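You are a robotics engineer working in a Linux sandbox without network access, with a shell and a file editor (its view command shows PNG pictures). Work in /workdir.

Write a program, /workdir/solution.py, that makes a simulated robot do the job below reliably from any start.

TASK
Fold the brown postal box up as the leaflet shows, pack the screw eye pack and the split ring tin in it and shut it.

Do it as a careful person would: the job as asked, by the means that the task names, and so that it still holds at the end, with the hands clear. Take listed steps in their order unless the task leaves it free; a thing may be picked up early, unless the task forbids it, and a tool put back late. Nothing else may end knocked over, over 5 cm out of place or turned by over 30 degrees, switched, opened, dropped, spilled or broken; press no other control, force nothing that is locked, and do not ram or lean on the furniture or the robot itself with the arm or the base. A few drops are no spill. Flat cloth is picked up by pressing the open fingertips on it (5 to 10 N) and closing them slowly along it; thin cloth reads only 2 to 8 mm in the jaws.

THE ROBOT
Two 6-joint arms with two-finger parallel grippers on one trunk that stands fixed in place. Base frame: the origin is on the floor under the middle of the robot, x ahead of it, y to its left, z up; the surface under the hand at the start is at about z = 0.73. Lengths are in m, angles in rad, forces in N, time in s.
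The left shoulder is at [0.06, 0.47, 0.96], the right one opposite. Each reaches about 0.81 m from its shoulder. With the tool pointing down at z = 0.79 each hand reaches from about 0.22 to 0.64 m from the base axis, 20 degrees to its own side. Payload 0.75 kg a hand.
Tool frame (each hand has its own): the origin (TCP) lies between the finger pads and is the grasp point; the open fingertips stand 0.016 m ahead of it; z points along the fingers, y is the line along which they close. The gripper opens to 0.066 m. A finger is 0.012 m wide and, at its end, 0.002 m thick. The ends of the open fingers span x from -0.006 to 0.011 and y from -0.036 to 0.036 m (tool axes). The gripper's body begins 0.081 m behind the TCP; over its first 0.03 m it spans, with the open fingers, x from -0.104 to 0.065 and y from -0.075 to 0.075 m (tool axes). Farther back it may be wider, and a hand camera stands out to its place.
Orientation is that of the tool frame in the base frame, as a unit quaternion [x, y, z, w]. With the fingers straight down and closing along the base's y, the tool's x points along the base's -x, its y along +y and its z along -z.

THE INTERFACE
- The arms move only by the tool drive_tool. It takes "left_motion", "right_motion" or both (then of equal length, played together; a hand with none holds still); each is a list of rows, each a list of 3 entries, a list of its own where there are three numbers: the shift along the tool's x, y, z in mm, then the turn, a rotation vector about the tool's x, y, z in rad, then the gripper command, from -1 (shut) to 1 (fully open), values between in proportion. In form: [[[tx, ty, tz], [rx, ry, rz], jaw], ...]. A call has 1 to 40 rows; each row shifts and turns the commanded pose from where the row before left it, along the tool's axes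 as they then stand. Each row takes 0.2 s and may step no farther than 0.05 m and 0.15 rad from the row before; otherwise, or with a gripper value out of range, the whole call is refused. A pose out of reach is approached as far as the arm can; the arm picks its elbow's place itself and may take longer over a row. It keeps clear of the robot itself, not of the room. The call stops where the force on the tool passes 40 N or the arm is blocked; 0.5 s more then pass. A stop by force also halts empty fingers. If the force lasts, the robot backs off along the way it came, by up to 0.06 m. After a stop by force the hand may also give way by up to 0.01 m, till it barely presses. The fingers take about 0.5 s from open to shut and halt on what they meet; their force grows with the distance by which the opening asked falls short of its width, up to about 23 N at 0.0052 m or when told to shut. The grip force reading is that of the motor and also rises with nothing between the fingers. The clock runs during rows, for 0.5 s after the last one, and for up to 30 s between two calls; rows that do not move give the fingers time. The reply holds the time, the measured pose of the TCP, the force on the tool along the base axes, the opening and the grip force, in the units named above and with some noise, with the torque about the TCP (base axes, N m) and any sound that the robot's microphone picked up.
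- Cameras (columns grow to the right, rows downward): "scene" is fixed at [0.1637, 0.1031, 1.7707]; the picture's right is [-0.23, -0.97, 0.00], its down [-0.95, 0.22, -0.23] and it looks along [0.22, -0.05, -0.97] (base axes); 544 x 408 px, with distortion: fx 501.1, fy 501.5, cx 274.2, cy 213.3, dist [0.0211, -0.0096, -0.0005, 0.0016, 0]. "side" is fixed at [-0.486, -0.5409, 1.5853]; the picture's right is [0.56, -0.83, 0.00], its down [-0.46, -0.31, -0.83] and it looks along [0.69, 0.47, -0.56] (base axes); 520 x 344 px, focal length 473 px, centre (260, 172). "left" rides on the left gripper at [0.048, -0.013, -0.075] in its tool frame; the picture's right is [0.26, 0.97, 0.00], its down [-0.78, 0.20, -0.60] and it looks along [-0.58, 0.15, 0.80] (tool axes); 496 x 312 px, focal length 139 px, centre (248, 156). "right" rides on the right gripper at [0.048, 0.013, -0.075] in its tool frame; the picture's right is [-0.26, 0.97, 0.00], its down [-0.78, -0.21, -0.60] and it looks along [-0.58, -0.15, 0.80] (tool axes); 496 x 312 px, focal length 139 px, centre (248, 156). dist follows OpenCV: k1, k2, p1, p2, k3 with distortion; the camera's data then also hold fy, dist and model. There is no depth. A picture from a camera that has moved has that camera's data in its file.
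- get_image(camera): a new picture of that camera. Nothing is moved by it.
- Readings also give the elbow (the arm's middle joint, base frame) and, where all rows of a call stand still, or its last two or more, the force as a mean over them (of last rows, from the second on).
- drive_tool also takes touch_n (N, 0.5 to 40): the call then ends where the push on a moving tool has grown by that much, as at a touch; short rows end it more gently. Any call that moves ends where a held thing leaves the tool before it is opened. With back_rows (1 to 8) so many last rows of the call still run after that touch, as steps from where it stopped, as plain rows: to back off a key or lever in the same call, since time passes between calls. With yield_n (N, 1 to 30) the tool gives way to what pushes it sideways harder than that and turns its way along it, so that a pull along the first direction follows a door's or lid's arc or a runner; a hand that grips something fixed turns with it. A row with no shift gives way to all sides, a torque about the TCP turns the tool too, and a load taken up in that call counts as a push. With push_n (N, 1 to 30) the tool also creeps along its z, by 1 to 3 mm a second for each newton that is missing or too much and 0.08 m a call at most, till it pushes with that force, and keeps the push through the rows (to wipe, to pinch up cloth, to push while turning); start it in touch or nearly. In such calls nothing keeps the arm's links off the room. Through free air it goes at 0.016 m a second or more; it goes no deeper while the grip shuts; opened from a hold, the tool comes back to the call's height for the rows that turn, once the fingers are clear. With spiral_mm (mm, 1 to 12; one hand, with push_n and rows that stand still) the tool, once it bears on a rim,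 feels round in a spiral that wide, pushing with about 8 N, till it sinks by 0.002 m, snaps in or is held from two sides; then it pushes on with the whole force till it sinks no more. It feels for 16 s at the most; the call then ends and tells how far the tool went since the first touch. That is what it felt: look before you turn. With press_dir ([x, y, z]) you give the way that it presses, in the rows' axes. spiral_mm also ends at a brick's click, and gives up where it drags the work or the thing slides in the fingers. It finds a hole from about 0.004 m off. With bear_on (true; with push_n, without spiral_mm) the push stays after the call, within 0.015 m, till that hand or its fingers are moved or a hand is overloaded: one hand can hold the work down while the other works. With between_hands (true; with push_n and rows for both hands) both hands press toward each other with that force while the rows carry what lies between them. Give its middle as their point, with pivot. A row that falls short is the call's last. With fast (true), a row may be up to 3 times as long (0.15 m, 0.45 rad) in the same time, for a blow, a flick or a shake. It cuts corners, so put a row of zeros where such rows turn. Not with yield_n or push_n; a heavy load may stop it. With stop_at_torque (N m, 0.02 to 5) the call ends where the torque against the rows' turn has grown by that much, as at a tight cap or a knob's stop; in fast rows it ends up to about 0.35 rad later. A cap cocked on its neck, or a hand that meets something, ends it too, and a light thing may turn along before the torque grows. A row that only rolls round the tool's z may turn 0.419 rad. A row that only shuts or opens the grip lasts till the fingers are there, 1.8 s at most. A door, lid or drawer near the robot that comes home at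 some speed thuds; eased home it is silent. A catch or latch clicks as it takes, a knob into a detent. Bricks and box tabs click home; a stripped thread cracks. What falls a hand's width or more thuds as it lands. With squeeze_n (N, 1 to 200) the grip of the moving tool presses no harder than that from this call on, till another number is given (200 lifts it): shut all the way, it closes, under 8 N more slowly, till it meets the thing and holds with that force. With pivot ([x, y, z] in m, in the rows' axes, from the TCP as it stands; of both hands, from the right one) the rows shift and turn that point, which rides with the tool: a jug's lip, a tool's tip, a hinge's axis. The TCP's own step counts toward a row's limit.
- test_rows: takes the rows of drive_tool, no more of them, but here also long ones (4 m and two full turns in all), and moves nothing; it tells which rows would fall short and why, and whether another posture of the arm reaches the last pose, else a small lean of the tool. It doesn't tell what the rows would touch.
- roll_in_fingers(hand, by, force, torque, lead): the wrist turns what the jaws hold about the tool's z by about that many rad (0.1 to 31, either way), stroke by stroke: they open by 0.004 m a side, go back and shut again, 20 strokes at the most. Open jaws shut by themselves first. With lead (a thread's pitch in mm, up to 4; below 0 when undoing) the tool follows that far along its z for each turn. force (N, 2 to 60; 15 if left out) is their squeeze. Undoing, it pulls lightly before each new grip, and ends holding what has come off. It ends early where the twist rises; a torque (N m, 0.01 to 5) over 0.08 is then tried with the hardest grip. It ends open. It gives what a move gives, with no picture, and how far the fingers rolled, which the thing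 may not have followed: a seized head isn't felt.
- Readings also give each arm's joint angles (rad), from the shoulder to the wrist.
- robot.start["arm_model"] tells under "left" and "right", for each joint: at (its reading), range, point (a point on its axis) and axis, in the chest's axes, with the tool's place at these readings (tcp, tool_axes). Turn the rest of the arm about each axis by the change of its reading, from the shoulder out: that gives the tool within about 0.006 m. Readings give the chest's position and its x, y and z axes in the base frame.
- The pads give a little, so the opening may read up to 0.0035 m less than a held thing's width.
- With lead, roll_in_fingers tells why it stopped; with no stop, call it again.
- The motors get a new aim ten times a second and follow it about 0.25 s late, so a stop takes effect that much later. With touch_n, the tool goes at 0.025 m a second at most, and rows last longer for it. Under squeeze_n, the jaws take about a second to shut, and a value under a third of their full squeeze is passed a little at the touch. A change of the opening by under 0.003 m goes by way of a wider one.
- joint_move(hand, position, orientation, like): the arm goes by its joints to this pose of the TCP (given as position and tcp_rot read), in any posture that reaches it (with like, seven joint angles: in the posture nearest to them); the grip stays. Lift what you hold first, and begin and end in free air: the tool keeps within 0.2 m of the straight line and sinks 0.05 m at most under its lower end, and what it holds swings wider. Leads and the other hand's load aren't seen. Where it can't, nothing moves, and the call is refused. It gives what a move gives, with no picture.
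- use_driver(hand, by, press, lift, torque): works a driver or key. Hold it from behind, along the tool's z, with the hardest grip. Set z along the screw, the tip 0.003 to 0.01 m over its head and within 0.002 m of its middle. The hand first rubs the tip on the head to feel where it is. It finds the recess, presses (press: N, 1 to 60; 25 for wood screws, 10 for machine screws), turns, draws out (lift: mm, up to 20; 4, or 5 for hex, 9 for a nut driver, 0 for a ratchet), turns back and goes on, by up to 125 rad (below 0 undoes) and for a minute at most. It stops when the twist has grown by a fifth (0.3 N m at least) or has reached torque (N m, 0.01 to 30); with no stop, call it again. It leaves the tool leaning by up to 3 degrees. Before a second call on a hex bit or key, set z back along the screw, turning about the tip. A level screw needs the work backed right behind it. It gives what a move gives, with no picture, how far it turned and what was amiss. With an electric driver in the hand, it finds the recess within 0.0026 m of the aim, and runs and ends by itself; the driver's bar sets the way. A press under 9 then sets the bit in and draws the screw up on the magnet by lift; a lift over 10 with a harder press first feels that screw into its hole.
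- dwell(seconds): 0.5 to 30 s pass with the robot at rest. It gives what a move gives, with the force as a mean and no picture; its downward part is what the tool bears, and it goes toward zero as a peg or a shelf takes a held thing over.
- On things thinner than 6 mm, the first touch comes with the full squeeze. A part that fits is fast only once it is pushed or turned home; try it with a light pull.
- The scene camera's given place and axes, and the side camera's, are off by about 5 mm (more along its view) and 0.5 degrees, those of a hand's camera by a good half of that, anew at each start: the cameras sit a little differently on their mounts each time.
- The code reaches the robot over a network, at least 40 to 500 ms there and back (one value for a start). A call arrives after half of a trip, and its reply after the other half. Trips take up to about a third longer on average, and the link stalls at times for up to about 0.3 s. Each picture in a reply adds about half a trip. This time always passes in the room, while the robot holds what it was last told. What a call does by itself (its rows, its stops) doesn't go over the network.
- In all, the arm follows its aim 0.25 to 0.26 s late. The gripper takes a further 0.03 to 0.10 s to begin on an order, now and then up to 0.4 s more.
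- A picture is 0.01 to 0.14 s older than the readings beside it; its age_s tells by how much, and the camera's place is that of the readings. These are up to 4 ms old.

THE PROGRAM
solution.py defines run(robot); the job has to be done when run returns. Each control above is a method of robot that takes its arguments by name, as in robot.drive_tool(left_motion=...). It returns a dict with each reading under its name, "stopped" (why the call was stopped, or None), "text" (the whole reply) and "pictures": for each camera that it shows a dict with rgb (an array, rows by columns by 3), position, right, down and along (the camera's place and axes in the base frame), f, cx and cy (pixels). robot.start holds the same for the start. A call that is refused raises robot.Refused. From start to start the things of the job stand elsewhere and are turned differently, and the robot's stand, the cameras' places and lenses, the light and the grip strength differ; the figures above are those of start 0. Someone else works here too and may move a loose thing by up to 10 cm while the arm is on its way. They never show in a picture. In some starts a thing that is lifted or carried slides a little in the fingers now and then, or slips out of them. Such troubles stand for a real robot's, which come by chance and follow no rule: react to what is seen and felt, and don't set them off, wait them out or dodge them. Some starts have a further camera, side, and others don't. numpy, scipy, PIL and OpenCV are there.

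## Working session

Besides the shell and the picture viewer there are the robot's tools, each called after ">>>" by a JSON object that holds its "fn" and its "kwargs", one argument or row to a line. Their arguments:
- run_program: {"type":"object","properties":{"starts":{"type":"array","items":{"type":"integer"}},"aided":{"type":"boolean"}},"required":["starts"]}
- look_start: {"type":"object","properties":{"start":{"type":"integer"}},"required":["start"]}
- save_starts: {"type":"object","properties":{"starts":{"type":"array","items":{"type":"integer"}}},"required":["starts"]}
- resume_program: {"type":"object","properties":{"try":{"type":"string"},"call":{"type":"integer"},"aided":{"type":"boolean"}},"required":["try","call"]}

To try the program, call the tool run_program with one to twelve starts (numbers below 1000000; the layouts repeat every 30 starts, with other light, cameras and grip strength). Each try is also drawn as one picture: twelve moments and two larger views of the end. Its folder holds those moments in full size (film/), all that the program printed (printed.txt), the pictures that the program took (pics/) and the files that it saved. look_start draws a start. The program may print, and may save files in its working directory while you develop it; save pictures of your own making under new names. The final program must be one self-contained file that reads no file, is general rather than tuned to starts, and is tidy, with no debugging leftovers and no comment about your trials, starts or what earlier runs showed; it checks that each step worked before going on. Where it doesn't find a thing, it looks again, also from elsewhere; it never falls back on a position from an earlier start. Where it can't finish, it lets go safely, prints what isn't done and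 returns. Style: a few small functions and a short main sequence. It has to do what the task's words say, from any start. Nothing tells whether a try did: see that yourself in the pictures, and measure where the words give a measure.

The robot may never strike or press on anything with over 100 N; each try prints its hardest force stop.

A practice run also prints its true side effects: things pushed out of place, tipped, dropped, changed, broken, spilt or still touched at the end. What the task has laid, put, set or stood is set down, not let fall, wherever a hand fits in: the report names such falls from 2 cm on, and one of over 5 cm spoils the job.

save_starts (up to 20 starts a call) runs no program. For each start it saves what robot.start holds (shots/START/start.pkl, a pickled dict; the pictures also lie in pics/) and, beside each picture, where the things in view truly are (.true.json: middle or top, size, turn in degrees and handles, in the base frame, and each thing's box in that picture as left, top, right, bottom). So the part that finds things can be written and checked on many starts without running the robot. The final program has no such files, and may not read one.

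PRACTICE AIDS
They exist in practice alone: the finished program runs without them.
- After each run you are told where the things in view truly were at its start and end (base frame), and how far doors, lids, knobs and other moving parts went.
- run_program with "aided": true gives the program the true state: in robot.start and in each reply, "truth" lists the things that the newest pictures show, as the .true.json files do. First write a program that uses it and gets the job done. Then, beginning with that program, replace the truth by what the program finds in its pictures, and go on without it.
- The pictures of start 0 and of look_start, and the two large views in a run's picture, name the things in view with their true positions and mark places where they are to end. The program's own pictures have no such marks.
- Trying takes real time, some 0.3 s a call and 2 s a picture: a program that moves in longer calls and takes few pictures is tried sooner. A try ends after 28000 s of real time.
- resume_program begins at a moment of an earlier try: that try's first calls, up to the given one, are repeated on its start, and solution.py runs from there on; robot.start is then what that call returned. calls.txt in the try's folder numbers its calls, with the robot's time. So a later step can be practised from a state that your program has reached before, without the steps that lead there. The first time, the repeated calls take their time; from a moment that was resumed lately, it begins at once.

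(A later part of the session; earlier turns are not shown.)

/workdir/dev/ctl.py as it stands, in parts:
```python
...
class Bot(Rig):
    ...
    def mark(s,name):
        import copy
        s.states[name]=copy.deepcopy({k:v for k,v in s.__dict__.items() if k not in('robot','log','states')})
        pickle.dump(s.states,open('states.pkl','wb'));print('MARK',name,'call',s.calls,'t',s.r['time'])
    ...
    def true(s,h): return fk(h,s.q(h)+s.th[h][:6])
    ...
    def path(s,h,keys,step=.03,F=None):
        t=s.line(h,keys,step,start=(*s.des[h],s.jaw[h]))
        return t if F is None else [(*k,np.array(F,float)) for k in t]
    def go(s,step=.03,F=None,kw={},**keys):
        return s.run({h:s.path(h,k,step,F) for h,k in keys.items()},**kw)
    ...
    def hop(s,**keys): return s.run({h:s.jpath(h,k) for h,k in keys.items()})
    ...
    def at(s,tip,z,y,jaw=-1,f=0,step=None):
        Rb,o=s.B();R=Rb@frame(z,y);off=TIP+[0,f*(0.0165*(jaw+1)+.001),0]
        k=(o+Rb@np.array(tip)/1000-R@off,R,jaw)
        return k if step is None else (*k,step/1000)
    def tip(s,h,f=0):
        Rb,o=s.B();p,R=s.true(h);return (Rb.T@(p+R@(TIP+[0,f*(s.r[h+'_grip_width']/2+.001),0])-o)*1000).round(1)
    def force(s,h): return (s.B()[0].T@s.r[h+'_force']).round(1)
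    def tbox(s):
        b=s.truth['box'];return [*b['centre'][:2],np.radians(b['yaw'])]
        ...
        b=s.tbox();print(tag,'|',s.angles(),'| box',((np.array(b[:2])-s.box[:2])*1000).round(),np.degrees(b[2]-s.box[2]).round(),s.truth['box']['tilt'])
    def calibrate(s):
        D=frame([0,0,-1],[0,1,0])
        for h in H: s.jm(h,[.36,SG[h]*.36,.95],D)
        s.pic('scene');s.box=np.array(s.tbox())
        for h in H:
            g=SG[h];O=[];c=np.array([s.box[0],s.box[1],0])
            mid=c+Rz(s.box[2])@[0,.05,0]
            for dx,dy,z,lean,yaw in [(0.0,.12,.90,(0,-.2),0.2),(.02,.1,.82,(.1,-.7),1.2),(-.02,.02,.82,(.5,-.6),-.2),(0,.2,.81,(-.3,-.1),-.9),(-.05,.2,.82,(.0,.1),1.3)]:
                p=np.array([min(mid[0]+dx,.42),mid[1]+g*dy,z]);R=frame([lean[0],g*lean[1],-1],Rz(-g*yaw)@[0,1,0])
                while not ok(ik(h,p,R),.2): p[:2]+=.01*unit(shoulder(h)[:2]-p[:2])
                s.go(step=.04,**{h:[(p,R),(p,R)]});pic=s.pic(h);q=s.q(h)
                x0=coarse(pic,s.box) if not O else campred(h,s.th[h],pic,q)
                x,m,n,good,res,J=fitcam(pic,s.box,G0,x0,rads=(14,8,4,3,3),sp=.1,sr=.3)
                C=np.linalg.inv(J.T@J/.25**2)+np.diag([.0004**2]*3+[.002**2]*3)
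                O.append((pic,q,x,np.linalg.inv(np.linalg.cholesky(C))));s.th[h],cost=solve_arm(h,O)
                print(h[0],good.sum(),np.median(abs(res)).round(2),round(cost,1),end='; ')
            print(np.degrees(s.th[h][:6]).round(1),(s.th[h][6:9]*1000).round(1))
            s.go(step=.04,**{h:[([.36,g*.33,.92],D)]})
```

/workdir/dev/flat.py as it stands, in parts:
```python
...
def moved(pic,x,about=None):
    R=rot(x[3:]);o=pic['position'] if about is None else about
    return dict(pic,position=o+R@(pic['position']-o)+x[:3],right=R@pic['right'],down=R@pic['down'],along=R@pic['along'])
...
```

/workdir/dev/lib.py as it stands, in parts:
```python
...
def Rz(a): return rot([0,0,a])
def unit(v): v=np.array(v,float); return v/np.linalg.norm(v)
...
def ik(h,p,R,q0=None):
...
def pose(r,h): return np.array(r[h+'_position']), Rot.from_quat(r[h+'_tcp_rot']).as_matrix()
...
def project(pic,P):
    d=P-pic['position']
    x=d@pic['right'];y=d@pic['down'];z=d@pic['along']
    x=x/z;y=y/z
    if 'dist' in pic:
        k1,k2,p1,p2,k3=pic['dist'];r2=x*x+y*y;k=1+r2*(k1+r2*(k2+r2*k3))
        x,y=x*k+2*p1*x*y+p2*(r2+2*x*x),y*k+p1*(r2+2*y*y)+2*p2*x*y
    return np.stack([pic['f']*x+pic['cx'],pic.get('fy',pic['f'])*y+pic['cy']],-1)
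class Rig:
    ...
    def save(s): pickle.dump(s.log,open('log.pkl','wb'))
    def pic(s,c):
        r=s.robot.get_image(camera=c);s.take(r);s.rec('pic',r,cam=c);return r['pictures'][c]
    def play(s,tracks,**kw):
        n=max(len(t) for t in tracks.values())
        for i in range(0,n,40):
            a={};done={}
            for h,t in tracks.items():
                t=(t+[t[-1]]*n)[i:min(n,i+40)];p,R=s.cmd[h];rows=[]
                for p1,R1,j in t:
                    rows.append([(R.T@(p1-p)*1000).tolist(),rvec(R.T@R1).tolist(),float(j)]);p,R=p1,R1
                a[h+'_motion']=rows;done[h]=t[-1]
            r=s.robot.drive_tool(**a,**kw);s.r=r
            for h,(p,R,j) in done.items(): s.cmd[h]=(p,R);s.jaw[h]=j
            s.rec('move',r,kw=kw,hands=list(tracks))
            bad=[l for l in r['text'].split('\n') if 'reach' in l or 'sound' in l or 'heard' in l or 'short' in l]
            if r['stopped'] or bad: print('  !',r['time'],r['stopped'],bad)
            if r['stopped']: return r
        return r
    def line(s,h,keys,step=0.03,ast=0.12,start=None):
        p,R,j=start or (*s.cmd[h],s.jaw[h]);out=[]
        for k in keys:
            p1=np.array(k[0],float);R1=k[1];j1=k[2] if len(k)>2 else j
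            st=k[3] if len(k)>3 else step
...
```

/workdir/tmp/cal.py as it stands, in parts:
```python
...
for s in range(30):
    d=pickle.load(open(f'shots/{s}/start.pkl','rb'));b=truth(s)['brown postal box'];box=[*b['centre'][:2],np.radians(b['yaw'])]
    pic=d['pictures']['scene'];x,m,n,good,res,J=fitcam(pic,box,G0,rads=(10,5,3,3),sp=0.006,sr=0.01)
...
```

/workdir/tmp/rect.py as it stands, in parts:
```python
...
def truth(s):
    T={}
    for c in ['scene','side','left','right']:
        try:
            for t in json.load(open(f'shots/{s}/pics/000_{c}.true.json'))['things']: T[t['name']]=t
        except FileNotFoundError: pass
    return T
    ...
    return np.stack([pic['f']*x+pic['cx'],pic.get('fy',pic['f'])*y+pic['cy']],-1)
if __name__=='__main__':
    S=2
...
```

View /workdir/start0/pics/000_scene.png

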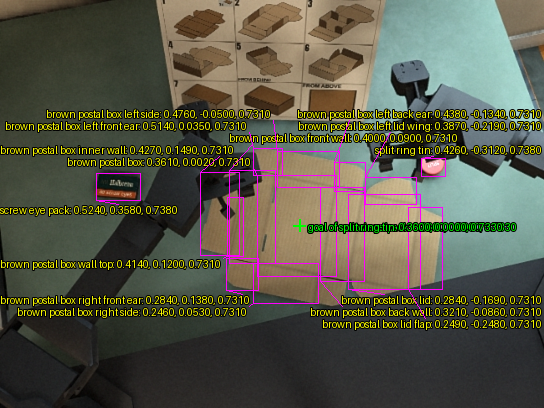

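View /workdir/start0/pics/000_side.png

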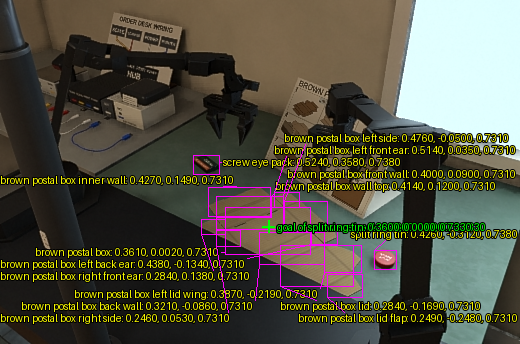

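```bash
cd /workdir; ls tmp/lf*.png; cat start0/pics/000_scene.json | head -50; python3 -c "
import json
d=json.load(open('shots/21/pics/000_scene.true.json'))
for t in (d if isinstance(d,list) else d.get('things',d)): print(t)
"; cat runs/007_start21/calls.txt | tail -20; ls runs/007_start21 runs/007_start21/film
```

```text
tmp/lf1.png
tmp/lf2.png
{"position": [0.1637, 0.1031, 1.7707], "right": [-0.2289, -0.9734, 0.0], "down": [-0.9481, 0.223, -0.2267], "along": [0.2206, -0.0519, -0.974], "f": 501.1, "cx": 274.2, "cy": 213.3, "fy": 501.5, "dist": [0.0211, -0.0096, -0.0005, 0.0016, 0], "model": "radial", "age_s": 0.106}{'name': 'brown postal box', 'centre': [0.38, 0.053, 0.731], 'size': [0.193, 0.133, 0.003], 'yaw': -175.0, 'tilt': 0, 'foot_top_z': [0.73, 0.733], 'box': [257, 196, 326, 281]}
{'name': 'screw eye pack', 'centre': [0.415, 0.415, 0.738], 'size': [0.085, 0.048, 0.017], 'yaw': 89.0, 'tilt': 0, 'foot_top_z': [0.73, 0.747], 'box': [411, 212, 450, 237]}
{'name': 'brown postal box inside', 'top': [0.38, 0.051, 0.733], 'size': [0.166, 0.096], 'yaw': -175.0}
{'name': 'split ring tin', 'centre': [0.426, -0.306, 0.738], 'size': [0.054, 0.054, 0.017], 'yaw': 172.0, 'tilt': 0, 'foot_top_z': [0.73, 0.747], 'box': [144, 270, 167, 292]}
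{'name': 'brown postal box inner wall', 'centre': [0.366, 0.214, 0.731], 'handles': [[0.364, 0.235, 0.731]], 'moves': 'turns', 'axis': [1.0, 0.09, 0.0], 'pivot': [0.368, 0.185, 0.731], 'now': -0.0, 'shut_open': [90.0, 0.0], 'box': [329, 187, 371, 258]}
{'name': 'brown postal box wall top', 'centre': [0.369, 0.181, 0.731], 'moves': 'turns', 'axis': [1.0, 0.09, 0.0], 'pivot': [0.369, 0.178, 0.731], 'now': -0.0, 'shut_open': [90.0, 0.0], 'box': [327, 191, 350, 259]}
{'name': 'brown postal box front wall', 'centre': [0.372, 0.149, 0.731], 'moves': 'turns', 'axis': [1.0, 0.09, 0.0], 'pivot': [0.374, 0.119, 0.731], 'now': -0.0, 'shut_open': [90.0, 0.0], 'box': [305, 190, 349, 267]}
{'name': 'brown postal box lid', 'centre': [0.396, -0.134, 0.731], 'moves': 'turns', 'axis': [-1.0, -0.09, 0.0], 'pivot': [0.391, -0.072, 0.731], 'now': -0.0, 'shut_open': [90.0, 0.0], 'box': [190, 224, 253, 299]}
{'name': 'brown postal box back wall', 'centre': [0.388, -0.043, 0.731], 'moves': 'turns', 'axis': [-1.0, -0.09, 0.0], 'pivot': [0.386, -0.014, 0.731], 'now': -0.0, 'shut_open': [90.0, 0.0], 'box': [237, 209, 276, 287]}
{'name': 'brown postal box right lid wing', 'centre': [0.283, -0.147, 0.731], 'handles': [[0.263, -0.164, 0.731]], 'moves': 'turns', 'axis': [-0.09, 1.0, 0.0], 'pivot': [0.305, -0.142, 0.731], 'now': 0.0, 'shut_open': [90.0, 0.0]}
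{'name': 'brown postal box right back ear', 'centre': [0.262, -0.051, 0.731], 'handles': [[0.269, -0.073, 0.731]], 'moves': 'turns', 'axis': [-1.0, -0.09, 0.0], 'pivot': [0.259, -0.021, 0.731], 'now': 0.0, 'shut_open': [90.0, 0.0], 'box': [233, 189, 257, 208]}
{'name': 'brown postal box right front ear', 'centre': [0.246, 0.134, 0.731], 'handles': [[0.249, 0.157, 0.731]], 'moves': 'turns', 'axis': [1.0, 0.09, 0.0], 'pivot': [0.248, 0.105, 0.731], 'now': -0.0, 'shut_open': [90.0, 0.0], 'box': [298, 172, 325, 195]}
{'name': 'brown postal box left front ear', 'centre': [0.497, 0.156, 0.731], 'handles': [[0.484, 0.177, 0.731]], 'moves': 'turns', 'axis': [1.0, 0.09, 0.0], 'pivot': [0.501, 0.127, 0.731], 'now': -0.0, 'shut_open': [90.0, 0.0], 'box': [325, 262, 353, 289]}
{'name': 'brown postal box lid flap', 'centre': [0.404, -0.22, 0.731], 'handles': [[0.405, -0.238, 0.731]], 'moves': 'turns', 'axis': [-1.0, -0.09, 0.0], 'pivot': [0.402, -0.195, 0.731], 'now': -0.0, 'shut_open': [90.0, 0.0], 'box': [172, 232, 206, 298]}
{'name': 'brown postal box right side', 'centre': [0.254, 0.042, 0.731], 'moves': 'turns', 'axis': [-0.09, 1.0, 0.0], 'pivot': [0.284, 0.044, 0.731], 'now': -0.0, 'shut_open': [90.0, 0.0], 'box': [252, 176, 303, 209]}
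{'name': 'brown postal box left lid wing', 'centre': [0.51, -0.127, 0.731], 'handles': [[0.532, -0.14, 0.731]], 'moves': 'turns', 'axis': [0.09, -1.0, 0.0], 'pivot': [0.488, -0.126, 0.731], 'now': 0.0, 'shut_open': [90.0, 0.0], 'box': [209, 286, 251, 316]}
27 49.5 s drive_tool
28 50.4 s drive_tool
29 56.7 s drive_tool
30 57.9 s drive_tool
31 59.1 s drive_tool
32 60.1 s drive_tool
33 61.1 s drive_tool
34 62.5 s drive_tool
35 63.6 s drive_tool
36 63.8 s get_image
37 63.9 s get_image
38 65.0 s drive_tool
39 65.1 s get_image
40 65.3 s get_image
41 66.5 s drive_tool
42 66.6 s get_image
43 66.8 s get_image
44 68.0 s drive_tool
45 68.2 s get_image
46 68.3 s get_image
runs/007_start21:
calls.txt
film
film.png
log.pkl
pics
printed.txt
solution.py
states.pkl

runs/007_start21/film:
00_0s.png
01_5s.png
02_21s.png
03_26s.png
04_33s.png
05_42s.png
06_57s.png
07_62s.png
08_64s.png
09_65s.png
10_68s.png
11_68s.png
```

View /workdir/tmp/lf1.png

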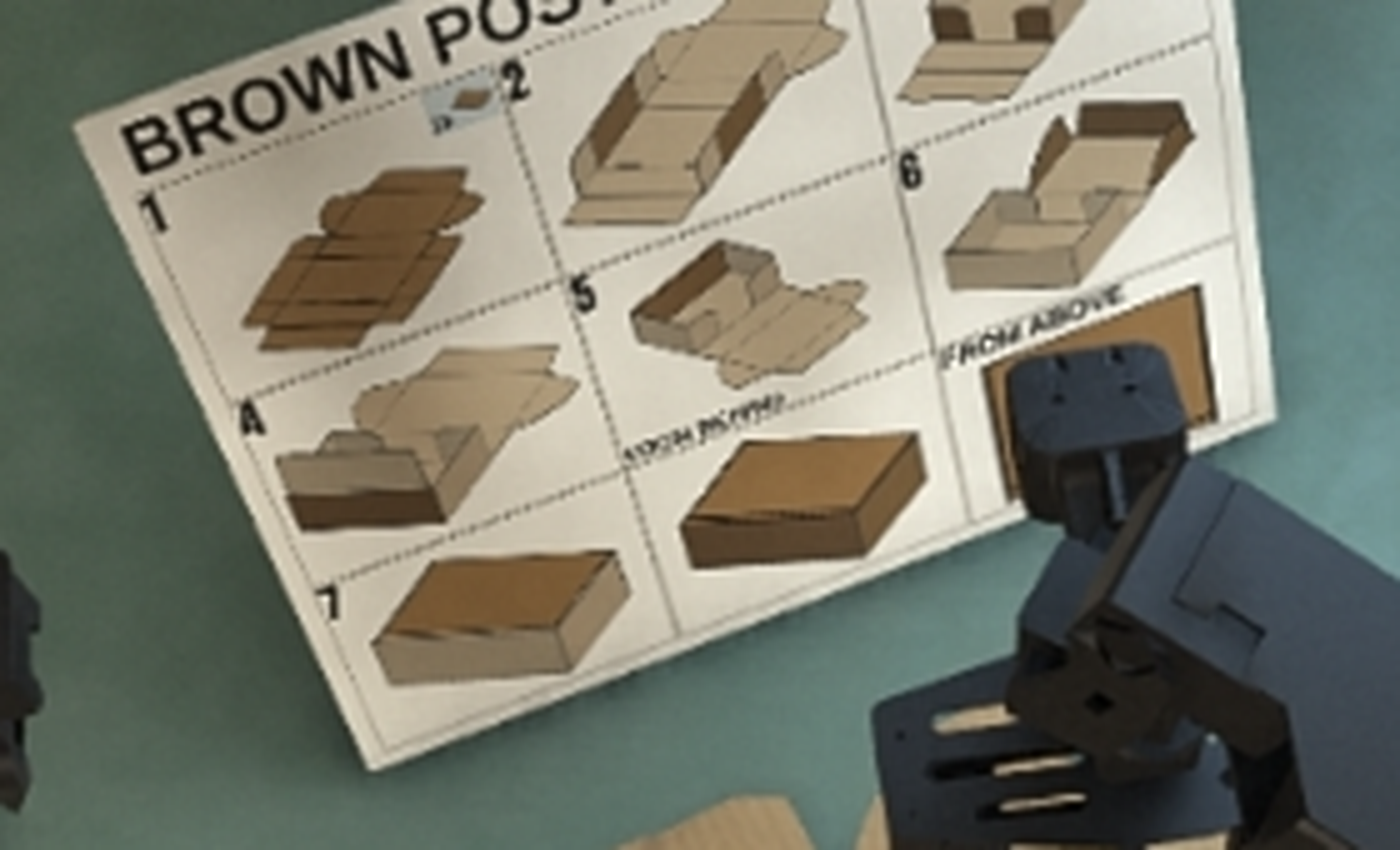

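```bash
cd /workdir; cat runs/007_start21/solution.py; cat runs/007_start21/printed.txt
```

```text
import sys; sys.path.insert(0,'/workdir/dev')
from ctl import *
def run(robot):
    g=Bot(robot,('006_start21','cal'))
    try: main(g)
    finally: g.save()
def main(g):
    z=[-.35,-.6,-1];y=[.6,-1,0]
    g.hop(right=[g.at([0,-45,60],z,y)]);g.go(right=[g.at([0,-45,10],z,y),g.at([0,-45,3],z,y,step=3)])
    g.go(right=[g.at([0,-45,3],z,y)]*2,F=[0,0,-8]);print(g.tip('right'),g.force('right'))
    z=[0,1,-.9];y=[0,0,1]
    for y in ([0,0,1],[0,0,-1]): print(ik('left',*g.at([0,-205,5],z,y)[:2]))
    y=[0,0,1];f=-y[2]
    A=lambda p,st=None:g.at(p,z,y,1,f,st)
    g.hop(left=[A([0,-205,70])]);g.go(left=[A([0,-205,10])]);print(g.tip('left',f),g.force('left'))
    for p in ([0,-205,3],[0,-203,0],[0,-200,-2],[0,-194,-3],[0,-188,-3],[0,-182,-3],[0,-176,-3],[0,-170,-3]):
        g.go(left=[A(p,3)]);print(p,g.tip('left',f),g.force('left'))
        if p[1]>-190: g.look(cams=('left','scene'))
    g.mark('under')
[ -0.7 -44.8   2.1] [ 4.8  6.9 17.4]
[0.1844 0.6115 2.2972 1.6261 0.7997 1.886 ]
[ 0.1798  0.6158  2.2795  1.6086  0.8001 -1.2368]
[  -1.3 -206.1   10.2] [ 4.8 -3.   5.5]
[0, -205, 3] [  -2.8 -204.8    3.4] [ 2.2 -1.7  5.2]
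[0, -203, 0] [  -3.  -204.8    2.8] [ 8.7 -9.8 14.5]
[0, -200, -2] [  -3.1 -204.7    2.6] [ 11.3 -15.7  24.9]
  ! 62.5 stopped in row 3 (left hand): the force on the tool passed its limit at 40 N (the readings are from after the stop); the commanded pose is now the measured one []
[0, -194, -3] [  -3.1 -204.3    2.9] [-0.2 -0.9  3.1]
[0, -188, -3] [  -3.2 -204.2    3. ] [ 1.9 -8.7  6.1]
 | bw=0 fw=0 iw=-0 lbe=0 lfe=0 llw=0 ls=0 lid=-0 lf=-0 rbe=0 rfe=0 rlw=0 rs=0 wt=-0 | box [0. 1.] 0.0 0
[0, -182, -3] [  -1.3 -194.2    3.7] [ 3.7 -2.9  2.4]
 | bw=0 fw=0 iw=-0 lbe=0 lfe=0 llw=0 ls=0 lid=-0 lf=-0 rbe=0 rfe=0 rlw=0 rs=0 wt=-0 | box [1. 1.] 0.0 0
[0, -176, -3] [  -3.1 -191.3    3.7] [ 4.6 -5.6  4. ]
 | bw=-0 fw=0 iw=-0 lbe=0 lfe=0 llw=0 ls=0 lid=0 lf=-0 rbe=0 rfe=0 rlw=0 rs=0 wt=-0 | box [1. 0.] 0.0 0
[0, -170, -3] [  -5.2 -186.2    4.1] [ 5.2 -6.2  3.4]
 | bw=-0 fw=0 iw=-0 lbe=0 lfe=0 llw=0 ls=0 lid=0 lf=-0 rbe=0 rfe=0 rlw=0 rs=0 wt=0 | box [ 1. -6.] -1.0 0
MARK under call 46 t 68.0
```

```bash
cd /workdir; python3 - <<'E'
s=open('dev/lib.py').read()
s=s.replace("""            if r['stopped']: return r
""","""            if r['stopped']:
                if 'measured one' in r['stopped']:
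                    for h in tracks: s.cmd[h]=pose(r,h)
                for h in tracks: s.des[h]=s.true(h)
                return r
""")
open('dev/lib.py','w').write(s)
s=open('dev/ctl.py').read()
s=s.replace("""    def calibrate(s):""","""    def ang(s,*names,cams=('scene',)):
        for c in cams: s.pic(c)
        b=s.tbox();A={''.join(w[0] for w in n.split()) if ' ' in n else n:t['now'] for n,t in s.truth.items() if 'now' in t}
        d=Rz(s.box[2]).T@np.r_[np.array(b[:2])-s.box[:2],0]*1000
        return ' '.join(f"{n}={A[n]:.0f}" for n in (names or sorted(A)) if n in A and (names or abs(A[n])>.6))+f" |{d[0]:.0f},{d[1]:.0f},{np.degrees((b[2]-s.box[2]+np.pi)%(2*np.pi)-np.pi):.0f},t{s.truth['box']['tilt']}"
    def calibrate(s):""")
open('dev/ctl.py','w').write(s)
E
cat > solution.py <<'E'
import sys; sys.path.insert(0,'/workdir/dev')
from ctl import *
def run(robot):
    g=Bot(robot,('006_start21','cal'))
    try: main(g)
    finally: g.save()
def main(g):
    z=[0,-.7,-1];y=[1,0,0]
    for y in ([1,0,0],[-1,0,0]): print(ik('right',*g.at([0,-20,5],z,y)[:2]),ik('left',*g.at([0,-200,5],[0,.6,-1],y)[:2]))
    y=[1,0,0]
    g.hop(right=[g.at([0,-10,60],z,y)]);g.go(right=[g.at([0,-10,10],z,y),g.at([0,-10,3],z,y,step=3),g.at([0,-10,0],z,y,step=3)])
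    print(g.tip('right'),g.force('right'))
    z=[0,.6,-1];y=[-1,0,0]
    A=lambda p,st=None:g.at(p,z,y,-1,0,st)
    g.hop(left=[A([0,-200,70])]);g.go(left=[A([0,-200,10])]);print(g.tip('left'),g.force('left'))
    for p in ([0,-200,5],[0,-200,3],[0,-200,2],[0,-200,1],[0,-196,1],[0,-192,1],[0,-189,1],[0,-187,1],[0,-186,4],[0,-185,8],[0,-183,14],[0,-180,20],[0,-175,28]):
        g.go(left=[A(p,2)]);print(p,g.tip('left'),g.force('left'),g.ang() if p[1]>-190 else '')
    g.pic('left');g.pic('right')
    g.mark('under')
E
python3 dev/dry.py 1 | head -5
```

```text
dry ok 28 s
[ 0.9085  0.9837  1.1618  0.7048  0.6474 -1.2475] [0.3446 0.4951 2.2507 1.2956 0.507  0.8056]
[0.9033 0.9801 1.181  0.7199 0.6384 1.8716] [ 0.3571  0.489   2.245   1.2842  0.5055 -2.3098]
[  0. -10.  -0.] [-7.5 -4.1 -1.4]
[   0. -200.   10.] [-1.5  2.2 -1.4]
```

>>> {"fn": "resume_program", "kwargs": {
  "try": "006_start21",
  "call": 25,
  "aided": true
}}

```text
start 21: the program ran to its end; ended at 74 s after 26 calls; force stops 1, the hardest at 40 N; side effects: none; picture: runs/010_start21/film.png
truly, at the start (base frame, m): brown postal box middle [0.38, 0.053, 0.731], turned -175.0 degrees; screw eye pack middle [0.415, 0.415, 0.738], turned 89.0 degrees; brown postal box inside top [0.38, 0.051, 0.733], turned -175.0 degrees; split ring tin middle [0.426, -0.306, 0.738], turned 172.0 degrees; brown postal box inner wall middle [0.366, 0.214, 0.731], turned to -0.0 degrees (shut 90.0, open 0.0); brown postal box wall top middle [0.369, 0.181, 0.731], turned to -0.0 degrees (shut 90.0, open 0.0); brown postal box front wall middle [0.372, 0.149, 0.731], turned to -0.0 degrees (shut 90.0, open 0.0); brown postal box lid middle [0.396, -0.134, 0.731], turned to -0.0 degrees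 (shut 90.0, open 0.0); brown postal box back wall middle [0.388, -0.043, 0.731], turned to -0.0 degrees (shut 90.0, open 0.0); brown postal box right lid wing middle [0.283, -0.147, 0.731], turned to 0.0 degrees (shut 90.0, open 0.0); brown postal box right back ear middle [0.262, -0.051, 0.731], turned to 0.0 degrees (shut 90.0, open 0.0); brown postal box right front ear middle [0.246, 0.134, 0.731], turned to -0.0 degrees (shut 90.0, open 0.0); brown postal box left front ear middle [0.497, 0.156, 0.731], turned to -0.0 degrees (shut 90.0, open 0.0); brown postal box lid flap middle [0.404, -0.22, 0.731], turned to -0.0 degrees (shut 90.0, open 0.0); brown postal box right side middle [0.254, 0.042, 0.731], turned to -0.0 degrees (shut 90.0, open 0.0); brown postal box left lid wing middle [0.51, -0.127, 0.731], turned to 0.0 degrees (shut 90.0, open 0.0)
truly, at the end (base frame, m): brown postal box middle [0.382, 0.053, 0.732], turned -175.0 degrees; screw eye pack middle [0.415, 0.415, 0.738], turned 89.0 degrees; brown postal box inside top [0.382, 0.051, 0.733], turned -175.0 degrees; split ring tin middle [0.426, -0.306, 0.738], turned 172.0 degrees; brown postal box inner wall middle [0.368, 0.213, 0.732], turned to -0.0 degrees (shut 90.0, open 0.0); brown postal box wall top middle [0.371, 0.181, 0.732], turned to -0.0 degrees (shut 90.0, open 0.0); brown postal box front wall middle [0.374, 0.148, 0.732], turned to 0.0 degrees (shut 90.0, open 0.0); brown postal box back wall middle [0.39, -0.043, 0.731], turned to 0.0 degrees (shut 90.0, open 0.0); brown postal box left side middle [0.507, 0.063, 0.732], turned to 0.0 degrees (shut 90.0, open 0.0); brown postal box right side middle [0.256, 0.042, 0.732], turned to 0.0 degrees (shut 90.0, open 0.0);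 brown postal box left front ear middle [0.5, 0.155, 0.732], turned to 0.0 degrees (shut 90.0, open 0.0); brown postal box right front ear middle [0.248, 0.134, 0.732], turned to 0.0 degrees (shut 90.0, open 0.0); brown postal box left back ear middle [0.515, -0.029, 0.732], turned to 0.0 degrees (shut 90.0, open 0.0); brown postal box right back ear middle [0.264, -0.05, 0.732], turned to 0.0 degrees (shut 90.0, open 0.0); brown postal box lid middle [0.397, -0.134, 0.732], turned to 0.0 degrees (shut 90.0, open 0.0); brown postal box left lid wing middle [0.511, -0.128, 0.732], turned to 0.0 degrees (shut 90.0, open 0.0)
truly, parts that move: brown postal box inner wall turns from 90 (shut) to 0 (open) degrees: -0 at the start, -0 to -0 on the way, -0 at the end; brown postal box wall top turns from 90 (shut) to 0 (open) degrees: -0 at the start, -0 to -0 on the way, -0 at the end; brown postal box front wall turns from 90 (shut) to 0 (open) degrees: -0 at the start, -0 to -0 on the way, 0 at the end; brown postal box lid turns from 90 (shut) to 0 (open) degrees: -0 at the start, -0 to -0 on the way, 0 at the end; brown postal box back wall turns from 90 (shut) to 0 (open) degrees: -0 at the start, -0 to -0 on the way, 0 at the end; brown postal box right lid wing turns from 90 (shut) to 0 (open) degrees: 0 at the start, 0 to 0 on the way, 0 at the end; brown postal box right back ear turns from 90 (shut) to 0 (open) degrees: 0 at the start, 0 to 0 on the way, 0 at the end; brown postal box right front ear turns from 90 (shut) to 0 (open) degrees: -0 at the start, -0 to -0 on the way, 0 at the end
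[ 0.9085  0.9837  1.1618  0.7048  0.6474 -1.2475] [0.3446 0.4951 2.2507 1.2956 0.507  0.8056]
[0.9033 0.9801 1.181  0.7199 0.6384 1.8716] [ 0.3571  0.489   2.245   1.2842  0.5055 -2.3098]
[ -1.1 -11.1   3.2] [9.  8.3 8.2]
[  -1.2 -202.     9.4] [ 4.6 -2.1  5.2]
[0, -200, 5] [  -0.6 -200.1    5.5] [ 7.  -5.3  9.7] 
[0, -200, 3] [  -0.6 -199.9    5.5] [ 8.3 -5.9 15. ] 
[0, -200, 2] [  -0.7 -200.     5.4] [ 7.6 -8.7 19. ] 
[0, -200, 1] [  -0.8 -199.9    5.4] [  8.7 -10.5  21.8] 
[0, -196, 1] [  -0.9 -200.     5.3] [ 12.7 -15.3  24.3] 
[0, -192, 1] [  -1.1 -200.     5.2] [ 15.7 -21.   29.7] 
  ! 63.7 stopped in row 2 (left hand): the force on the tool passed its limit at 40 N (the readings are from after the stop); the commanded pose is now the measured one []
[0, -189, 1] [  -2.3 -198.6    5.8] [-3.1  2.9  0.4]  |-1,-2,0,t0
[0, -187, 1] [  -5.3 -188.     6.5] [ 4.7 -4.8  6.6]  |-2,0,0,t0
[0, -186, 4] [  -4.1 -184.5    9.3] [-0.7 -0.1 -5.1]  |-2,0,0,t0
[0, -185, 8] [  -3.  -184.5   13.3] [-5.3  1.  -7.9]  |-2,0,0,t0
[0, -183, 14] [  -4.9 -181.4   19. ] [-2.  -0.5 -5.6]  |-2,0,0,t0
[0, -180, 20] [  -3.9 -179.6   25.5] [-0.2 -2.  -6.5]  |-2,0,0,t0
[0, -175, 28] [  -2.4 -174.7   31.9] [ 1.2  0.2 -7.4]  |-2,0,0,t0
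MARK under call 51 t 73.5
```

```bash
cd /workdir; ls runs/010_start21/pics runs/006_start21/pics; python3 - <<'E'
from PIL import Image
import glob
fs=sorted(glob.glob('runs/006_start21/pics/*left.png'))[1:3]+sorted(glob.glob('runs/006_start21/pics/*right.png'))[1:3]
M=Image.new('RGB',(1440,1200))
for i,f in enumerate(fs):
    M.paste(Image.open(f).crop((160,90,340,240)).resize((720,600),Image.BICUBIC),((i%2)*720,(i//2)*600))
M.save('tmp/m.png')
E
```

```text
runs/006_start21/pics:
000_left.json
000_left.png
000_right.json
000_right.png
000_scene.json
000_scene.png
000_side.json
000_side.png
003_scene.json
003_scene.png
005_left.json
005_left.png
008_left.json
008_left.png
010_left.json
010_left.png
013_left.json
013_left.png
016_left.json
016_left.png
020_right.json
020_right.png
022_right.json
022_right.png
025_right.json
025_right.png
027_right.json
027_right.png
030_right.json
030_right.png

runs/010_start21/pics:
048_scene.json
048_scene.png
050_scene.json
050_scene.png
052_scene.json
052_scene.png
054_scene.json
054_scene.png
056_scene.json
056_scene.png
058_scene.json
058_scene.png
060_scene.json
060_scene.png
061_left.json
061_left.png
062_right.json
062_right.png
```

View /workdir/tmp/m.png

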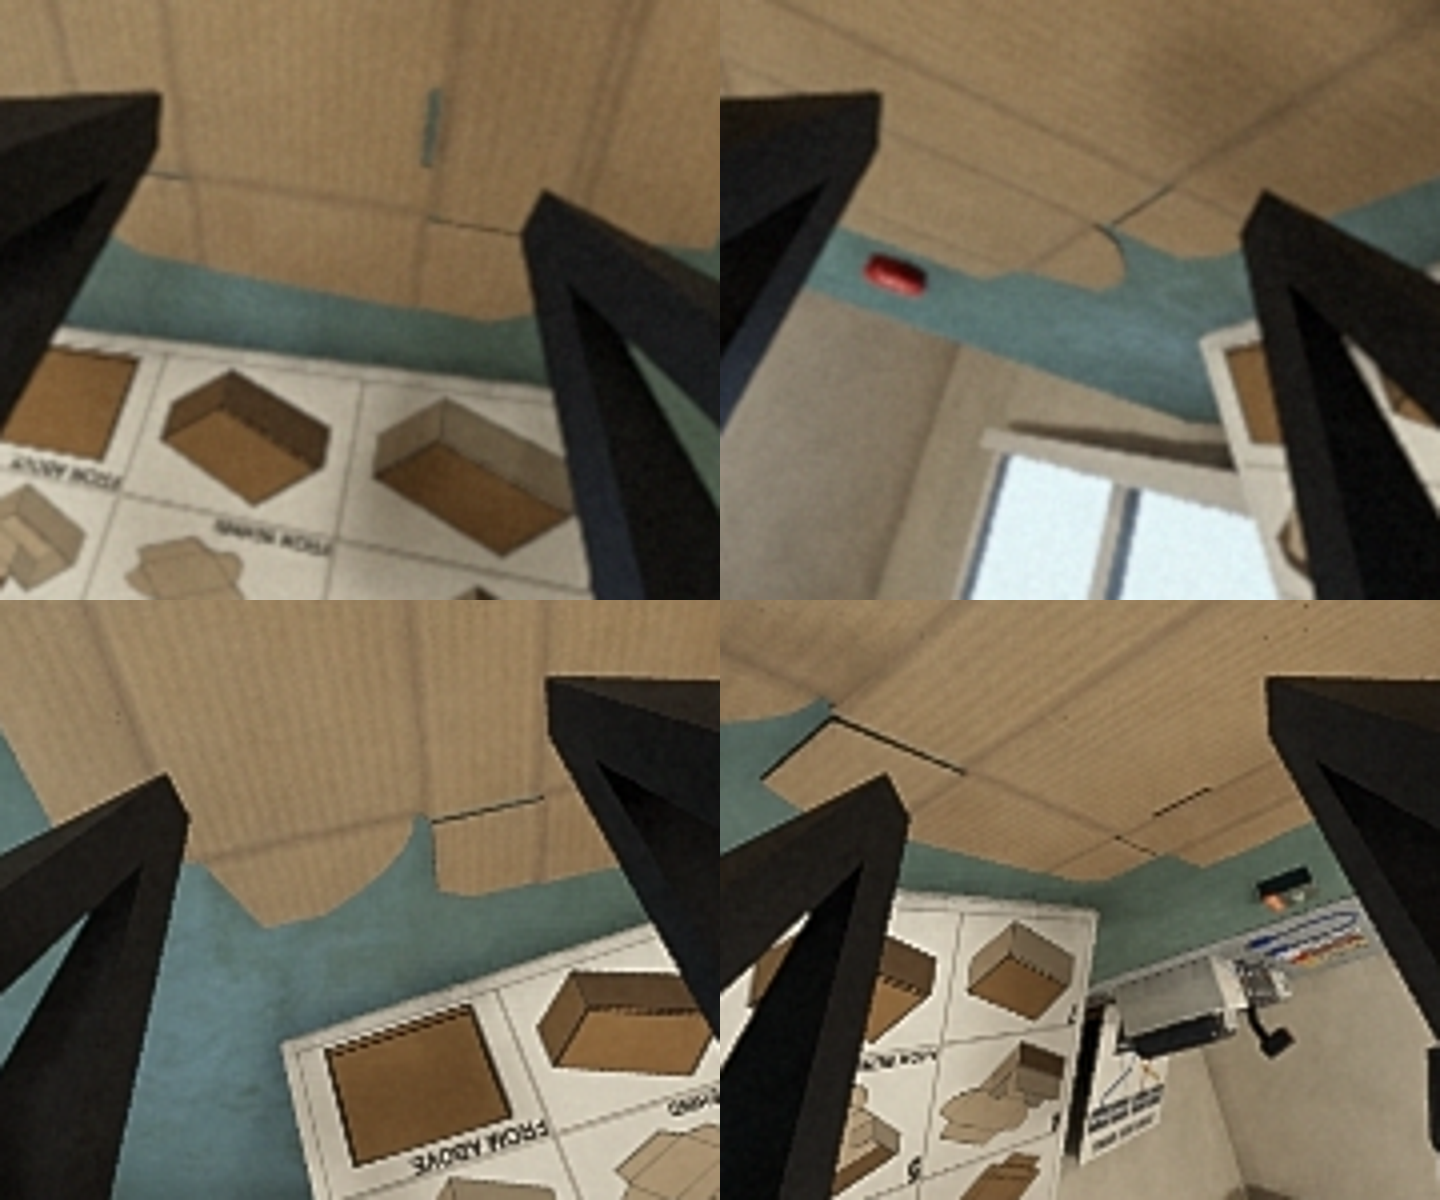

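```bash
cd /workdir; cat > tmp/fing.py <<'E'
import sys; sys.path.insert(0,'/workdir/dev')
from ctl import *
def tooled(pic,p,R):
    return dict(pic,position=R.T@(pic['position']-p),right=R.T@pic['right'],down=R.T@pic['down'],along=R.T@pic['along'])
D=[]
for s in range(30):
    st=pickle.load(open(f'shots/{s}/start.pkl','rb'))
    for h in H:
        pic=st['pictures'][h];pic={k:(np.array(v) if isinstance(v,list) else v) for k,v in pic.items()}
        D.append((s,h,tooled(pic,*pose(st,h)),st[h+'_grip_width']))
for d in D[:8]: print(d[0],d[1],d[2]['position'],d[2]['along'],d[2]['f'],d[3])
M0=np.array([8,33.5,15.5,-2,33.5,15.5,-15,35,-35,16,58,-35.])
def wire(m):
    A,B,C,Dd=m.reshape(4,3)/1000;P=[];T=[]
    for sg in (1,-1):
        for a,b,t in ((A,B,np.linspace(.25,.75,5)),(B,C,np.linspace(.06,.8,14)),(Dd,A,1-np.linspace(.08,.8,14))):
            P.append((a+(b-a)*t[:,None])*[1,sg,1]);T.append(np.tile((b-a)*[1,sg,1],(len(t),1)))
    return np.vstack(P),np.vstack(T),np.repeat([1,-1],33)
def pj(pic,x,m):
    c=moved(pic,x);P,T,S=wire(m);uv=project(c,P);t=project(c,P+T*.01)-uv
    n=np.c_[t[:,1],-t[:,0]]*S[:,None];return uv,n/np.linalg.norm(n,axis=1)[:,None]
def srch(pic,uv,n,rad):
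    V=pic['rgb'].astype(np.float32).mean(2)
    t=np.arange(-rad-3,rad+3.01,0.5);Q=uv[:,None]+n[:,None]*t[None,:,None]-0.5
    v=map_coordinates(V,[Q[...,1],Q[...,0]],order=1);k=np.arange(6,len(t)-6)
    gr=(v[:,k+2]-v[:,k-2])/(v[:,k-3]+15);b=k[gr.argmax(1)];i=np.arange(len(uv))
    a,o=v[i,b-5],v[i,b+5];w=v[i[:,None],b[:,None]+np.arange(-5,6)]
    fr=np.clip((w-o[:,None])/(a-o+1e-6)[:,None],0,1)
    return uv+n*(t[b]-2.5+.5*(fr.sum(1)-.5))[:,None],(o>1.6*a+8)
if __name__=='__main__':
    from PIL import Image,ImageDraw
    m=M0.copy();X=np.zeros((60,6));S=np.array([.002,.002,.003,.005,.005,.005])
    for it,rad in enumerate((10,8,6,4,3,2,2)):
        O=[]
        for i,(s,h,pic,w) in enumerate(D):
            for r in ((rad,) if it<3 else (6,rad)):
                uv,n=pj(pic,X[i],m);mm,g=srch(pic,uv,n,r)
                f=lambda x:np.r_[((pj(pic,x,m)[0]-mm)*n).sum(1)[g]/.3,x/S]
                X[i]=least_squares(f,X[i],loss='cauchy',f_scale=max(1,r/2),x_scale=S).x
            O.append((mm,n,g))
        # global Gauss-Newton with Schur elimination
        Hh=np.zeros((12,12));b=np.zeros(12);rs=[]
        for i,(s,h,pic,w) in enumerate(D):
            mm,n,g=O[i];f=lambda x,m:((pj(pic,x,m)[0]-mm)*n).sum(1)[g]/.3
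            r=f(X[i],m);wt=1/np.sqrt(1+(r/max(1,rad/2))**2);rs+=list(r*.3)
            Jx=np.array([(f(X[i]+e*1e-5,m)-r)/1e-5 for e in np.eye(6)]).T*wt[:,None];Jm=np.array([(f(X[i],m+e*.01)-r)/.01 for e in np.eye(12)]).T*wt[:,None]
            Jx=np.vstack([Jx,np.diag(1/S)]);Jm=np.vstack([Jm,np.zeros((6,12))]);r=np.r_[r*wt,X[i]/S]
            Pj=np.eye(len(r))-Jx@np.linalg.pinv(Jx);Hh+=Jm.T@Pj@Jm;b+=Jm.T@Pj@r
        pr=np.diag(1/np.array([3,.5,1,3,.5,1,10,10,.01,10,10,.01])**2)
        m=m-np.linalg.solve(Hh+pr,b+pr@(m-M0));print(m.round(2),np.median(np.abs(rs)).round(3),len(rs))
    print(X.mean(0)*1000,X.std(0)*1000);print(X[42:44]*1000, X[0:2]*1000)
    M=Image.new('RGB',(1440,1200))
    for k,i in enumerate((0,1,42,43)):
        im=Image.fromarray(D[i][2]['rgb']).crop((160,90,340,240)).resize((720,600),Image.BICUBIC);d=ImageDraw.Draw(im)
        for u in (pj(D[i][2],X[i],m)[0]-[160,90])*4: d.ellipse([*(u-2),*(u+2)],fill=(255,0,0))
        M.paste(im,((k%2)*720,(k//2)*600))
    M.resize((960,800)).save('tmp/m.png')
E
python3 tmp/fing.py; head -5 runs/006_start21/printed.txt
```

```text
0 left [ 0.0473 -0.0131 -0.0736] [-0.578   0.1527  0.8015] 138.7 0.066
0 right [ 0.0483  0.0128 -0.0747] [-0.5779 -0.1534  0.8015] 138.7 0.066
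1 left [ 0.0487 -0.013  -0.0737] [-0.5761  0.1552  0.8025] 138.7 0.066
1 right [ 0.0481  0.0129 -0.0748] [-0.576  -0.1505  0.8034] 138.7 0.066
2 left [ 0.0482 -0.0119 -0.074 ] [-0.5754  0.1539  0.8033] 138.7 0.066
2 right [ 0.0481  0.0124 -0.0748] [-0.5764 -0.1503  0.8031] 138.7 0.066
3 left [ 0.0488 -0.012  -0.0738] [-0.5771  0.1527  0.8022] 138.7 0.066
3 right [ 0.0479  0.0126 -0.0748] [-0.5781 -0.1538  0.8014] 138.7 0.066
[  9.04  33.61  10.28   2.48  33.66  14.35  10.88  24.56 -35.    14.69  67.69 -35.  ] 0.539 250
[ 11.48  33.36   8.89   5.75  32.92  24.29  19.48  21.91 -35.    20.85  56.77 -35.  ] 0.666 628
[ 12.67  30.59  11.82   5.94  32.07  31.74  27.39  18.78 -35.    26.85  46.54 -35.  ] 0.399 727
[ 12.6   29.23   6.3    4.27  32.17  27.    28.76  16.73 -35.    27.95  36.64 -35.  ] 0.239 585
[  9.79  29.42   7.86   6.02  31.59  22.9   27.87  14.86 -35.    29.7   24.53 -35.  ] 0.215 747
[  7.41  29.87   9.38   6.42  33.04  19.31  27.05  15.44 -35.    27.18  19.68 -35.  ] 0.148 842
[  4.63  31.7   11.17   6.5   33.04  17.45  26.16  19.54 -35.    25.84  21.61 -35.  ] 0.17 1270
[-1.6825  0.7813  2.6647 -4.3495 16.4813 -3.0304] [ 4.875   3.824   8.3181 53.1284 45.3191 21.1075]
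[[ -7.6223  -1.0516  13.9587  -1.0537   7.4969   2.3866]
 [ -4.0385  -3.0078   4.4404   1.3336  -8.6641 -11.6159]] [[  0.       0.      -0.       0.       0.      -0.    ]
 [ -1.9396  -1.5349   0.7748  -2.6865  23.5928 -20.1277]]
l 159 0.1 1.6; l 178 0.12 4.8; l 132 0.09 8.2; l 70 0.12 14.5; l 238 0.12 16.5; [-1.2 -1.1  1.3  4.4 -1.6  0.8] [-3.1  1.8  4.4]
r 164 0.08 2.2; r 184 0.12 7.2; r 128 0.07 11.4; r 85 0.13 15.4; r 236 0.09 25.7; [-0.7  1.  -1.1  0.1  2.5  0.2] [-4.4 -2.3 -0.8]
MARK cal call 25 t 45.0
[  2.  -43.5  14.7] [ 7.2 11.2  5. ]
8 [  1.2 -45.4   8.5] [9.6 9.7 4.9]
```

View /workdir/tmp/m.png

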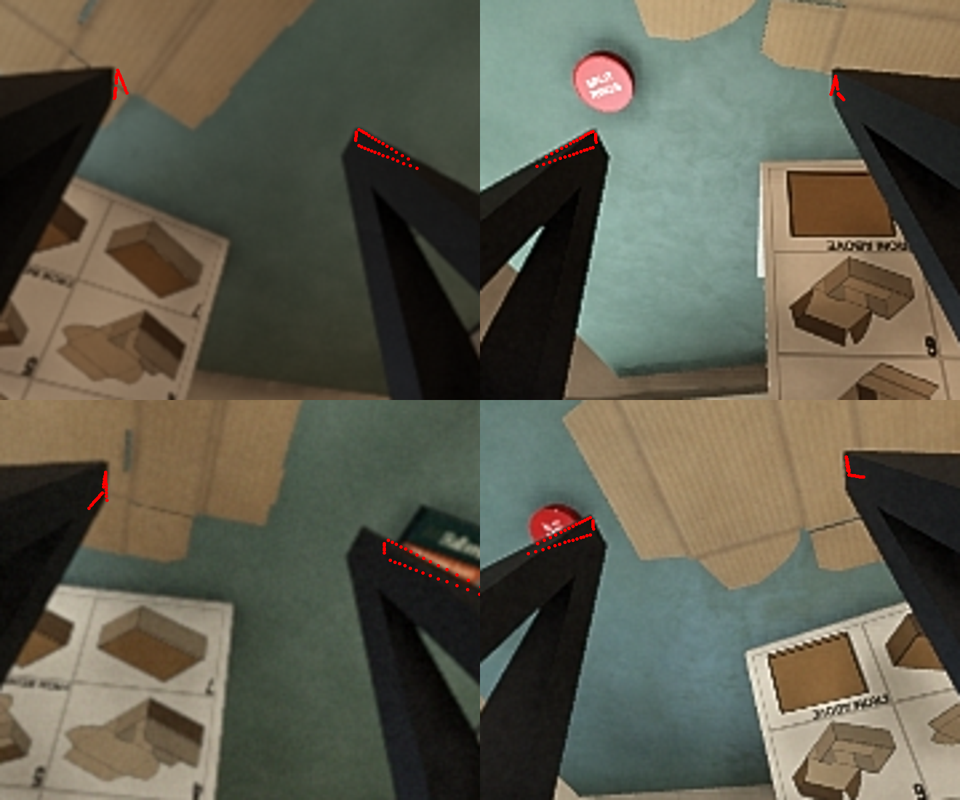

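```bash
cd /workdir; python3 - <<'E'
import sys; sys.path.insert(0,'/workdir/dev')
from ctl import *
for run in ('006_start21','004_start0','004_start17'):
    L=pickle.load(open(f'runs/{run}/log.pkl','rb'))
    for h in H:
        X=[]
        for e in L:
            if e['kind']=='pic' and e['cam']==h:
                pic=e['r']['pictures'][h];p,R=pose(e['last'],h)
                X.append(np.r_[R.T@(pic['position']-p)*1000,R.T@pic['right'],R.T@pic['along']])
        if X: print(run,h,len(X),np.mean(X,0),np.std(X,0))
E
python3 - <<'E'
s=open('/workdir/tmp/fing.py').read()
s=s.replace("np.repeat([1,-1],33)","np.repeat([-1,1],33)")
s=s.replace("for d in D[:8]: print(d[0],d[1],d[2]['position'],d[2]['along'],d[2]['f'],d[3])","""for s,h,pic,w in D:
    g=SG[h];a=unit([-.577,.153*g,.802]);r=unit([.2565*g,.9665,0]);r=unit(r-a*(a@r))
    pic.update(position=np.array([.048,-.013*g,-.075]),along=a,right=r,down=np.cross(a,r))""")
open('/workdir/tmp/fing.py','w').write(s)
E
python3 tmp/fing.py
```

```text
006_start21 left 5 [ 48.6956 -12.9277 -73.8892   0.2551   0.9669   0.0006  -0.5773   0.1518   0.8024] [0.4909 0.4    0.1304 0.0012 0.0003 0.0007 0.0006 0.0012 0.0003]
006_start21 right 5 [ 48.0484  12.758  -74.4219  -0.2555   0.9668  -0.0003  -0.5768  -0.1522   0.8026] [0.2844 0.2167 0.1339 0.0009 0.0002 0.0006 0.0009 0.0003 0.0007]
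004_start0 left 14 [ 47.7474 -12.8965 -73.7067   0.2551   0.9669  -0.0008  -0.577    0.1529   0.8023] [0.3963 0.5696 0.1511 0.0006 0.0002 0.0006 0.0009 0.0008 0.0007]
004_start0 right 14 [ 48.4372  12.7551 -74.6354  -0.2565   0.9665  -0.0007  -0.5775  -0.1527   0.802 ] [0.1676 0.229  0.2367 0.0007 0.0002 0.001  0.0006 0.001  0.0004]
004_start17 left 14 [ 47.7132 -12.5823 -73.7534   0.2553   0.9669   0.0002  -0.5764   0.152    0.8029] [0.427  0.6704 0.2494 0.0009 0.0003 0.0011 0.0006 0.001  0.0004]
004_start17 right 14 [ 48.5174  12.5947 -74.722   -0.2567   0.9665   0.0005  -0.5764  -0.1535   0.8026] [0.214  0.235  0.1768 0.0007 0.0002 0.0009 0.0007 0.0008 0.0005]
[  7.86  33.28  16.46  -1.71  32.8   15.22 -18.81  37.16 -35.    19.19  53.24 -35.  ] 0.165 3892
[  7.91  33.32  16.53  -1.79  32.92  15.51 -18.82  37.32 -35.    19.29  53.24 -35.  ] 0.09 3916
[  7.88  33.32  16.45  -1.73  32.87  15.27 -18.56  37.19 -35.    19.19  53.21 -35.  ] 0.086 3910
[  7.87  33.33  16.44  -1.72  32.85  15.16 -18.56  37.2  -35.    19.15  53.29 -35.  ] 0.081 3887
[  7.87  33.33  16.44  -1.72  32.85  15.15 -18.59  37.21 -35.    19.13  53.34 -35.  ] 0.081 3880
[  7.88  33.33  16.43  -1.72  32.86  15.16 -18.65  37.24 -35.    19.09  53.49 -35.  ] 0.079 3870
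[  7.88  33.33  16.42  -1.72  32.86  15.16 -18.65  37.25 -35.    19.08  53.52 -35.  ] 0.08 3874
[-0.0031  0.1046 -0.0783  0.5168 -0.0162  0.6584] [1.9078 1.5901 2.7975 2.888  2.5377 4.6552]
[[-2.9847  1.007   4.0338  1.5038  3.9546 -6.4518]
 [-3.8591 -1.7434  1.7672  5.2448 -1.8843  1.8442]] [[-0.0654  0.3028  0.2453  0.5267  0.6937 -2.9057]
 [ 0.895   0.3457 -1.5974 -1.9483  2.0769  8.1132]]
```

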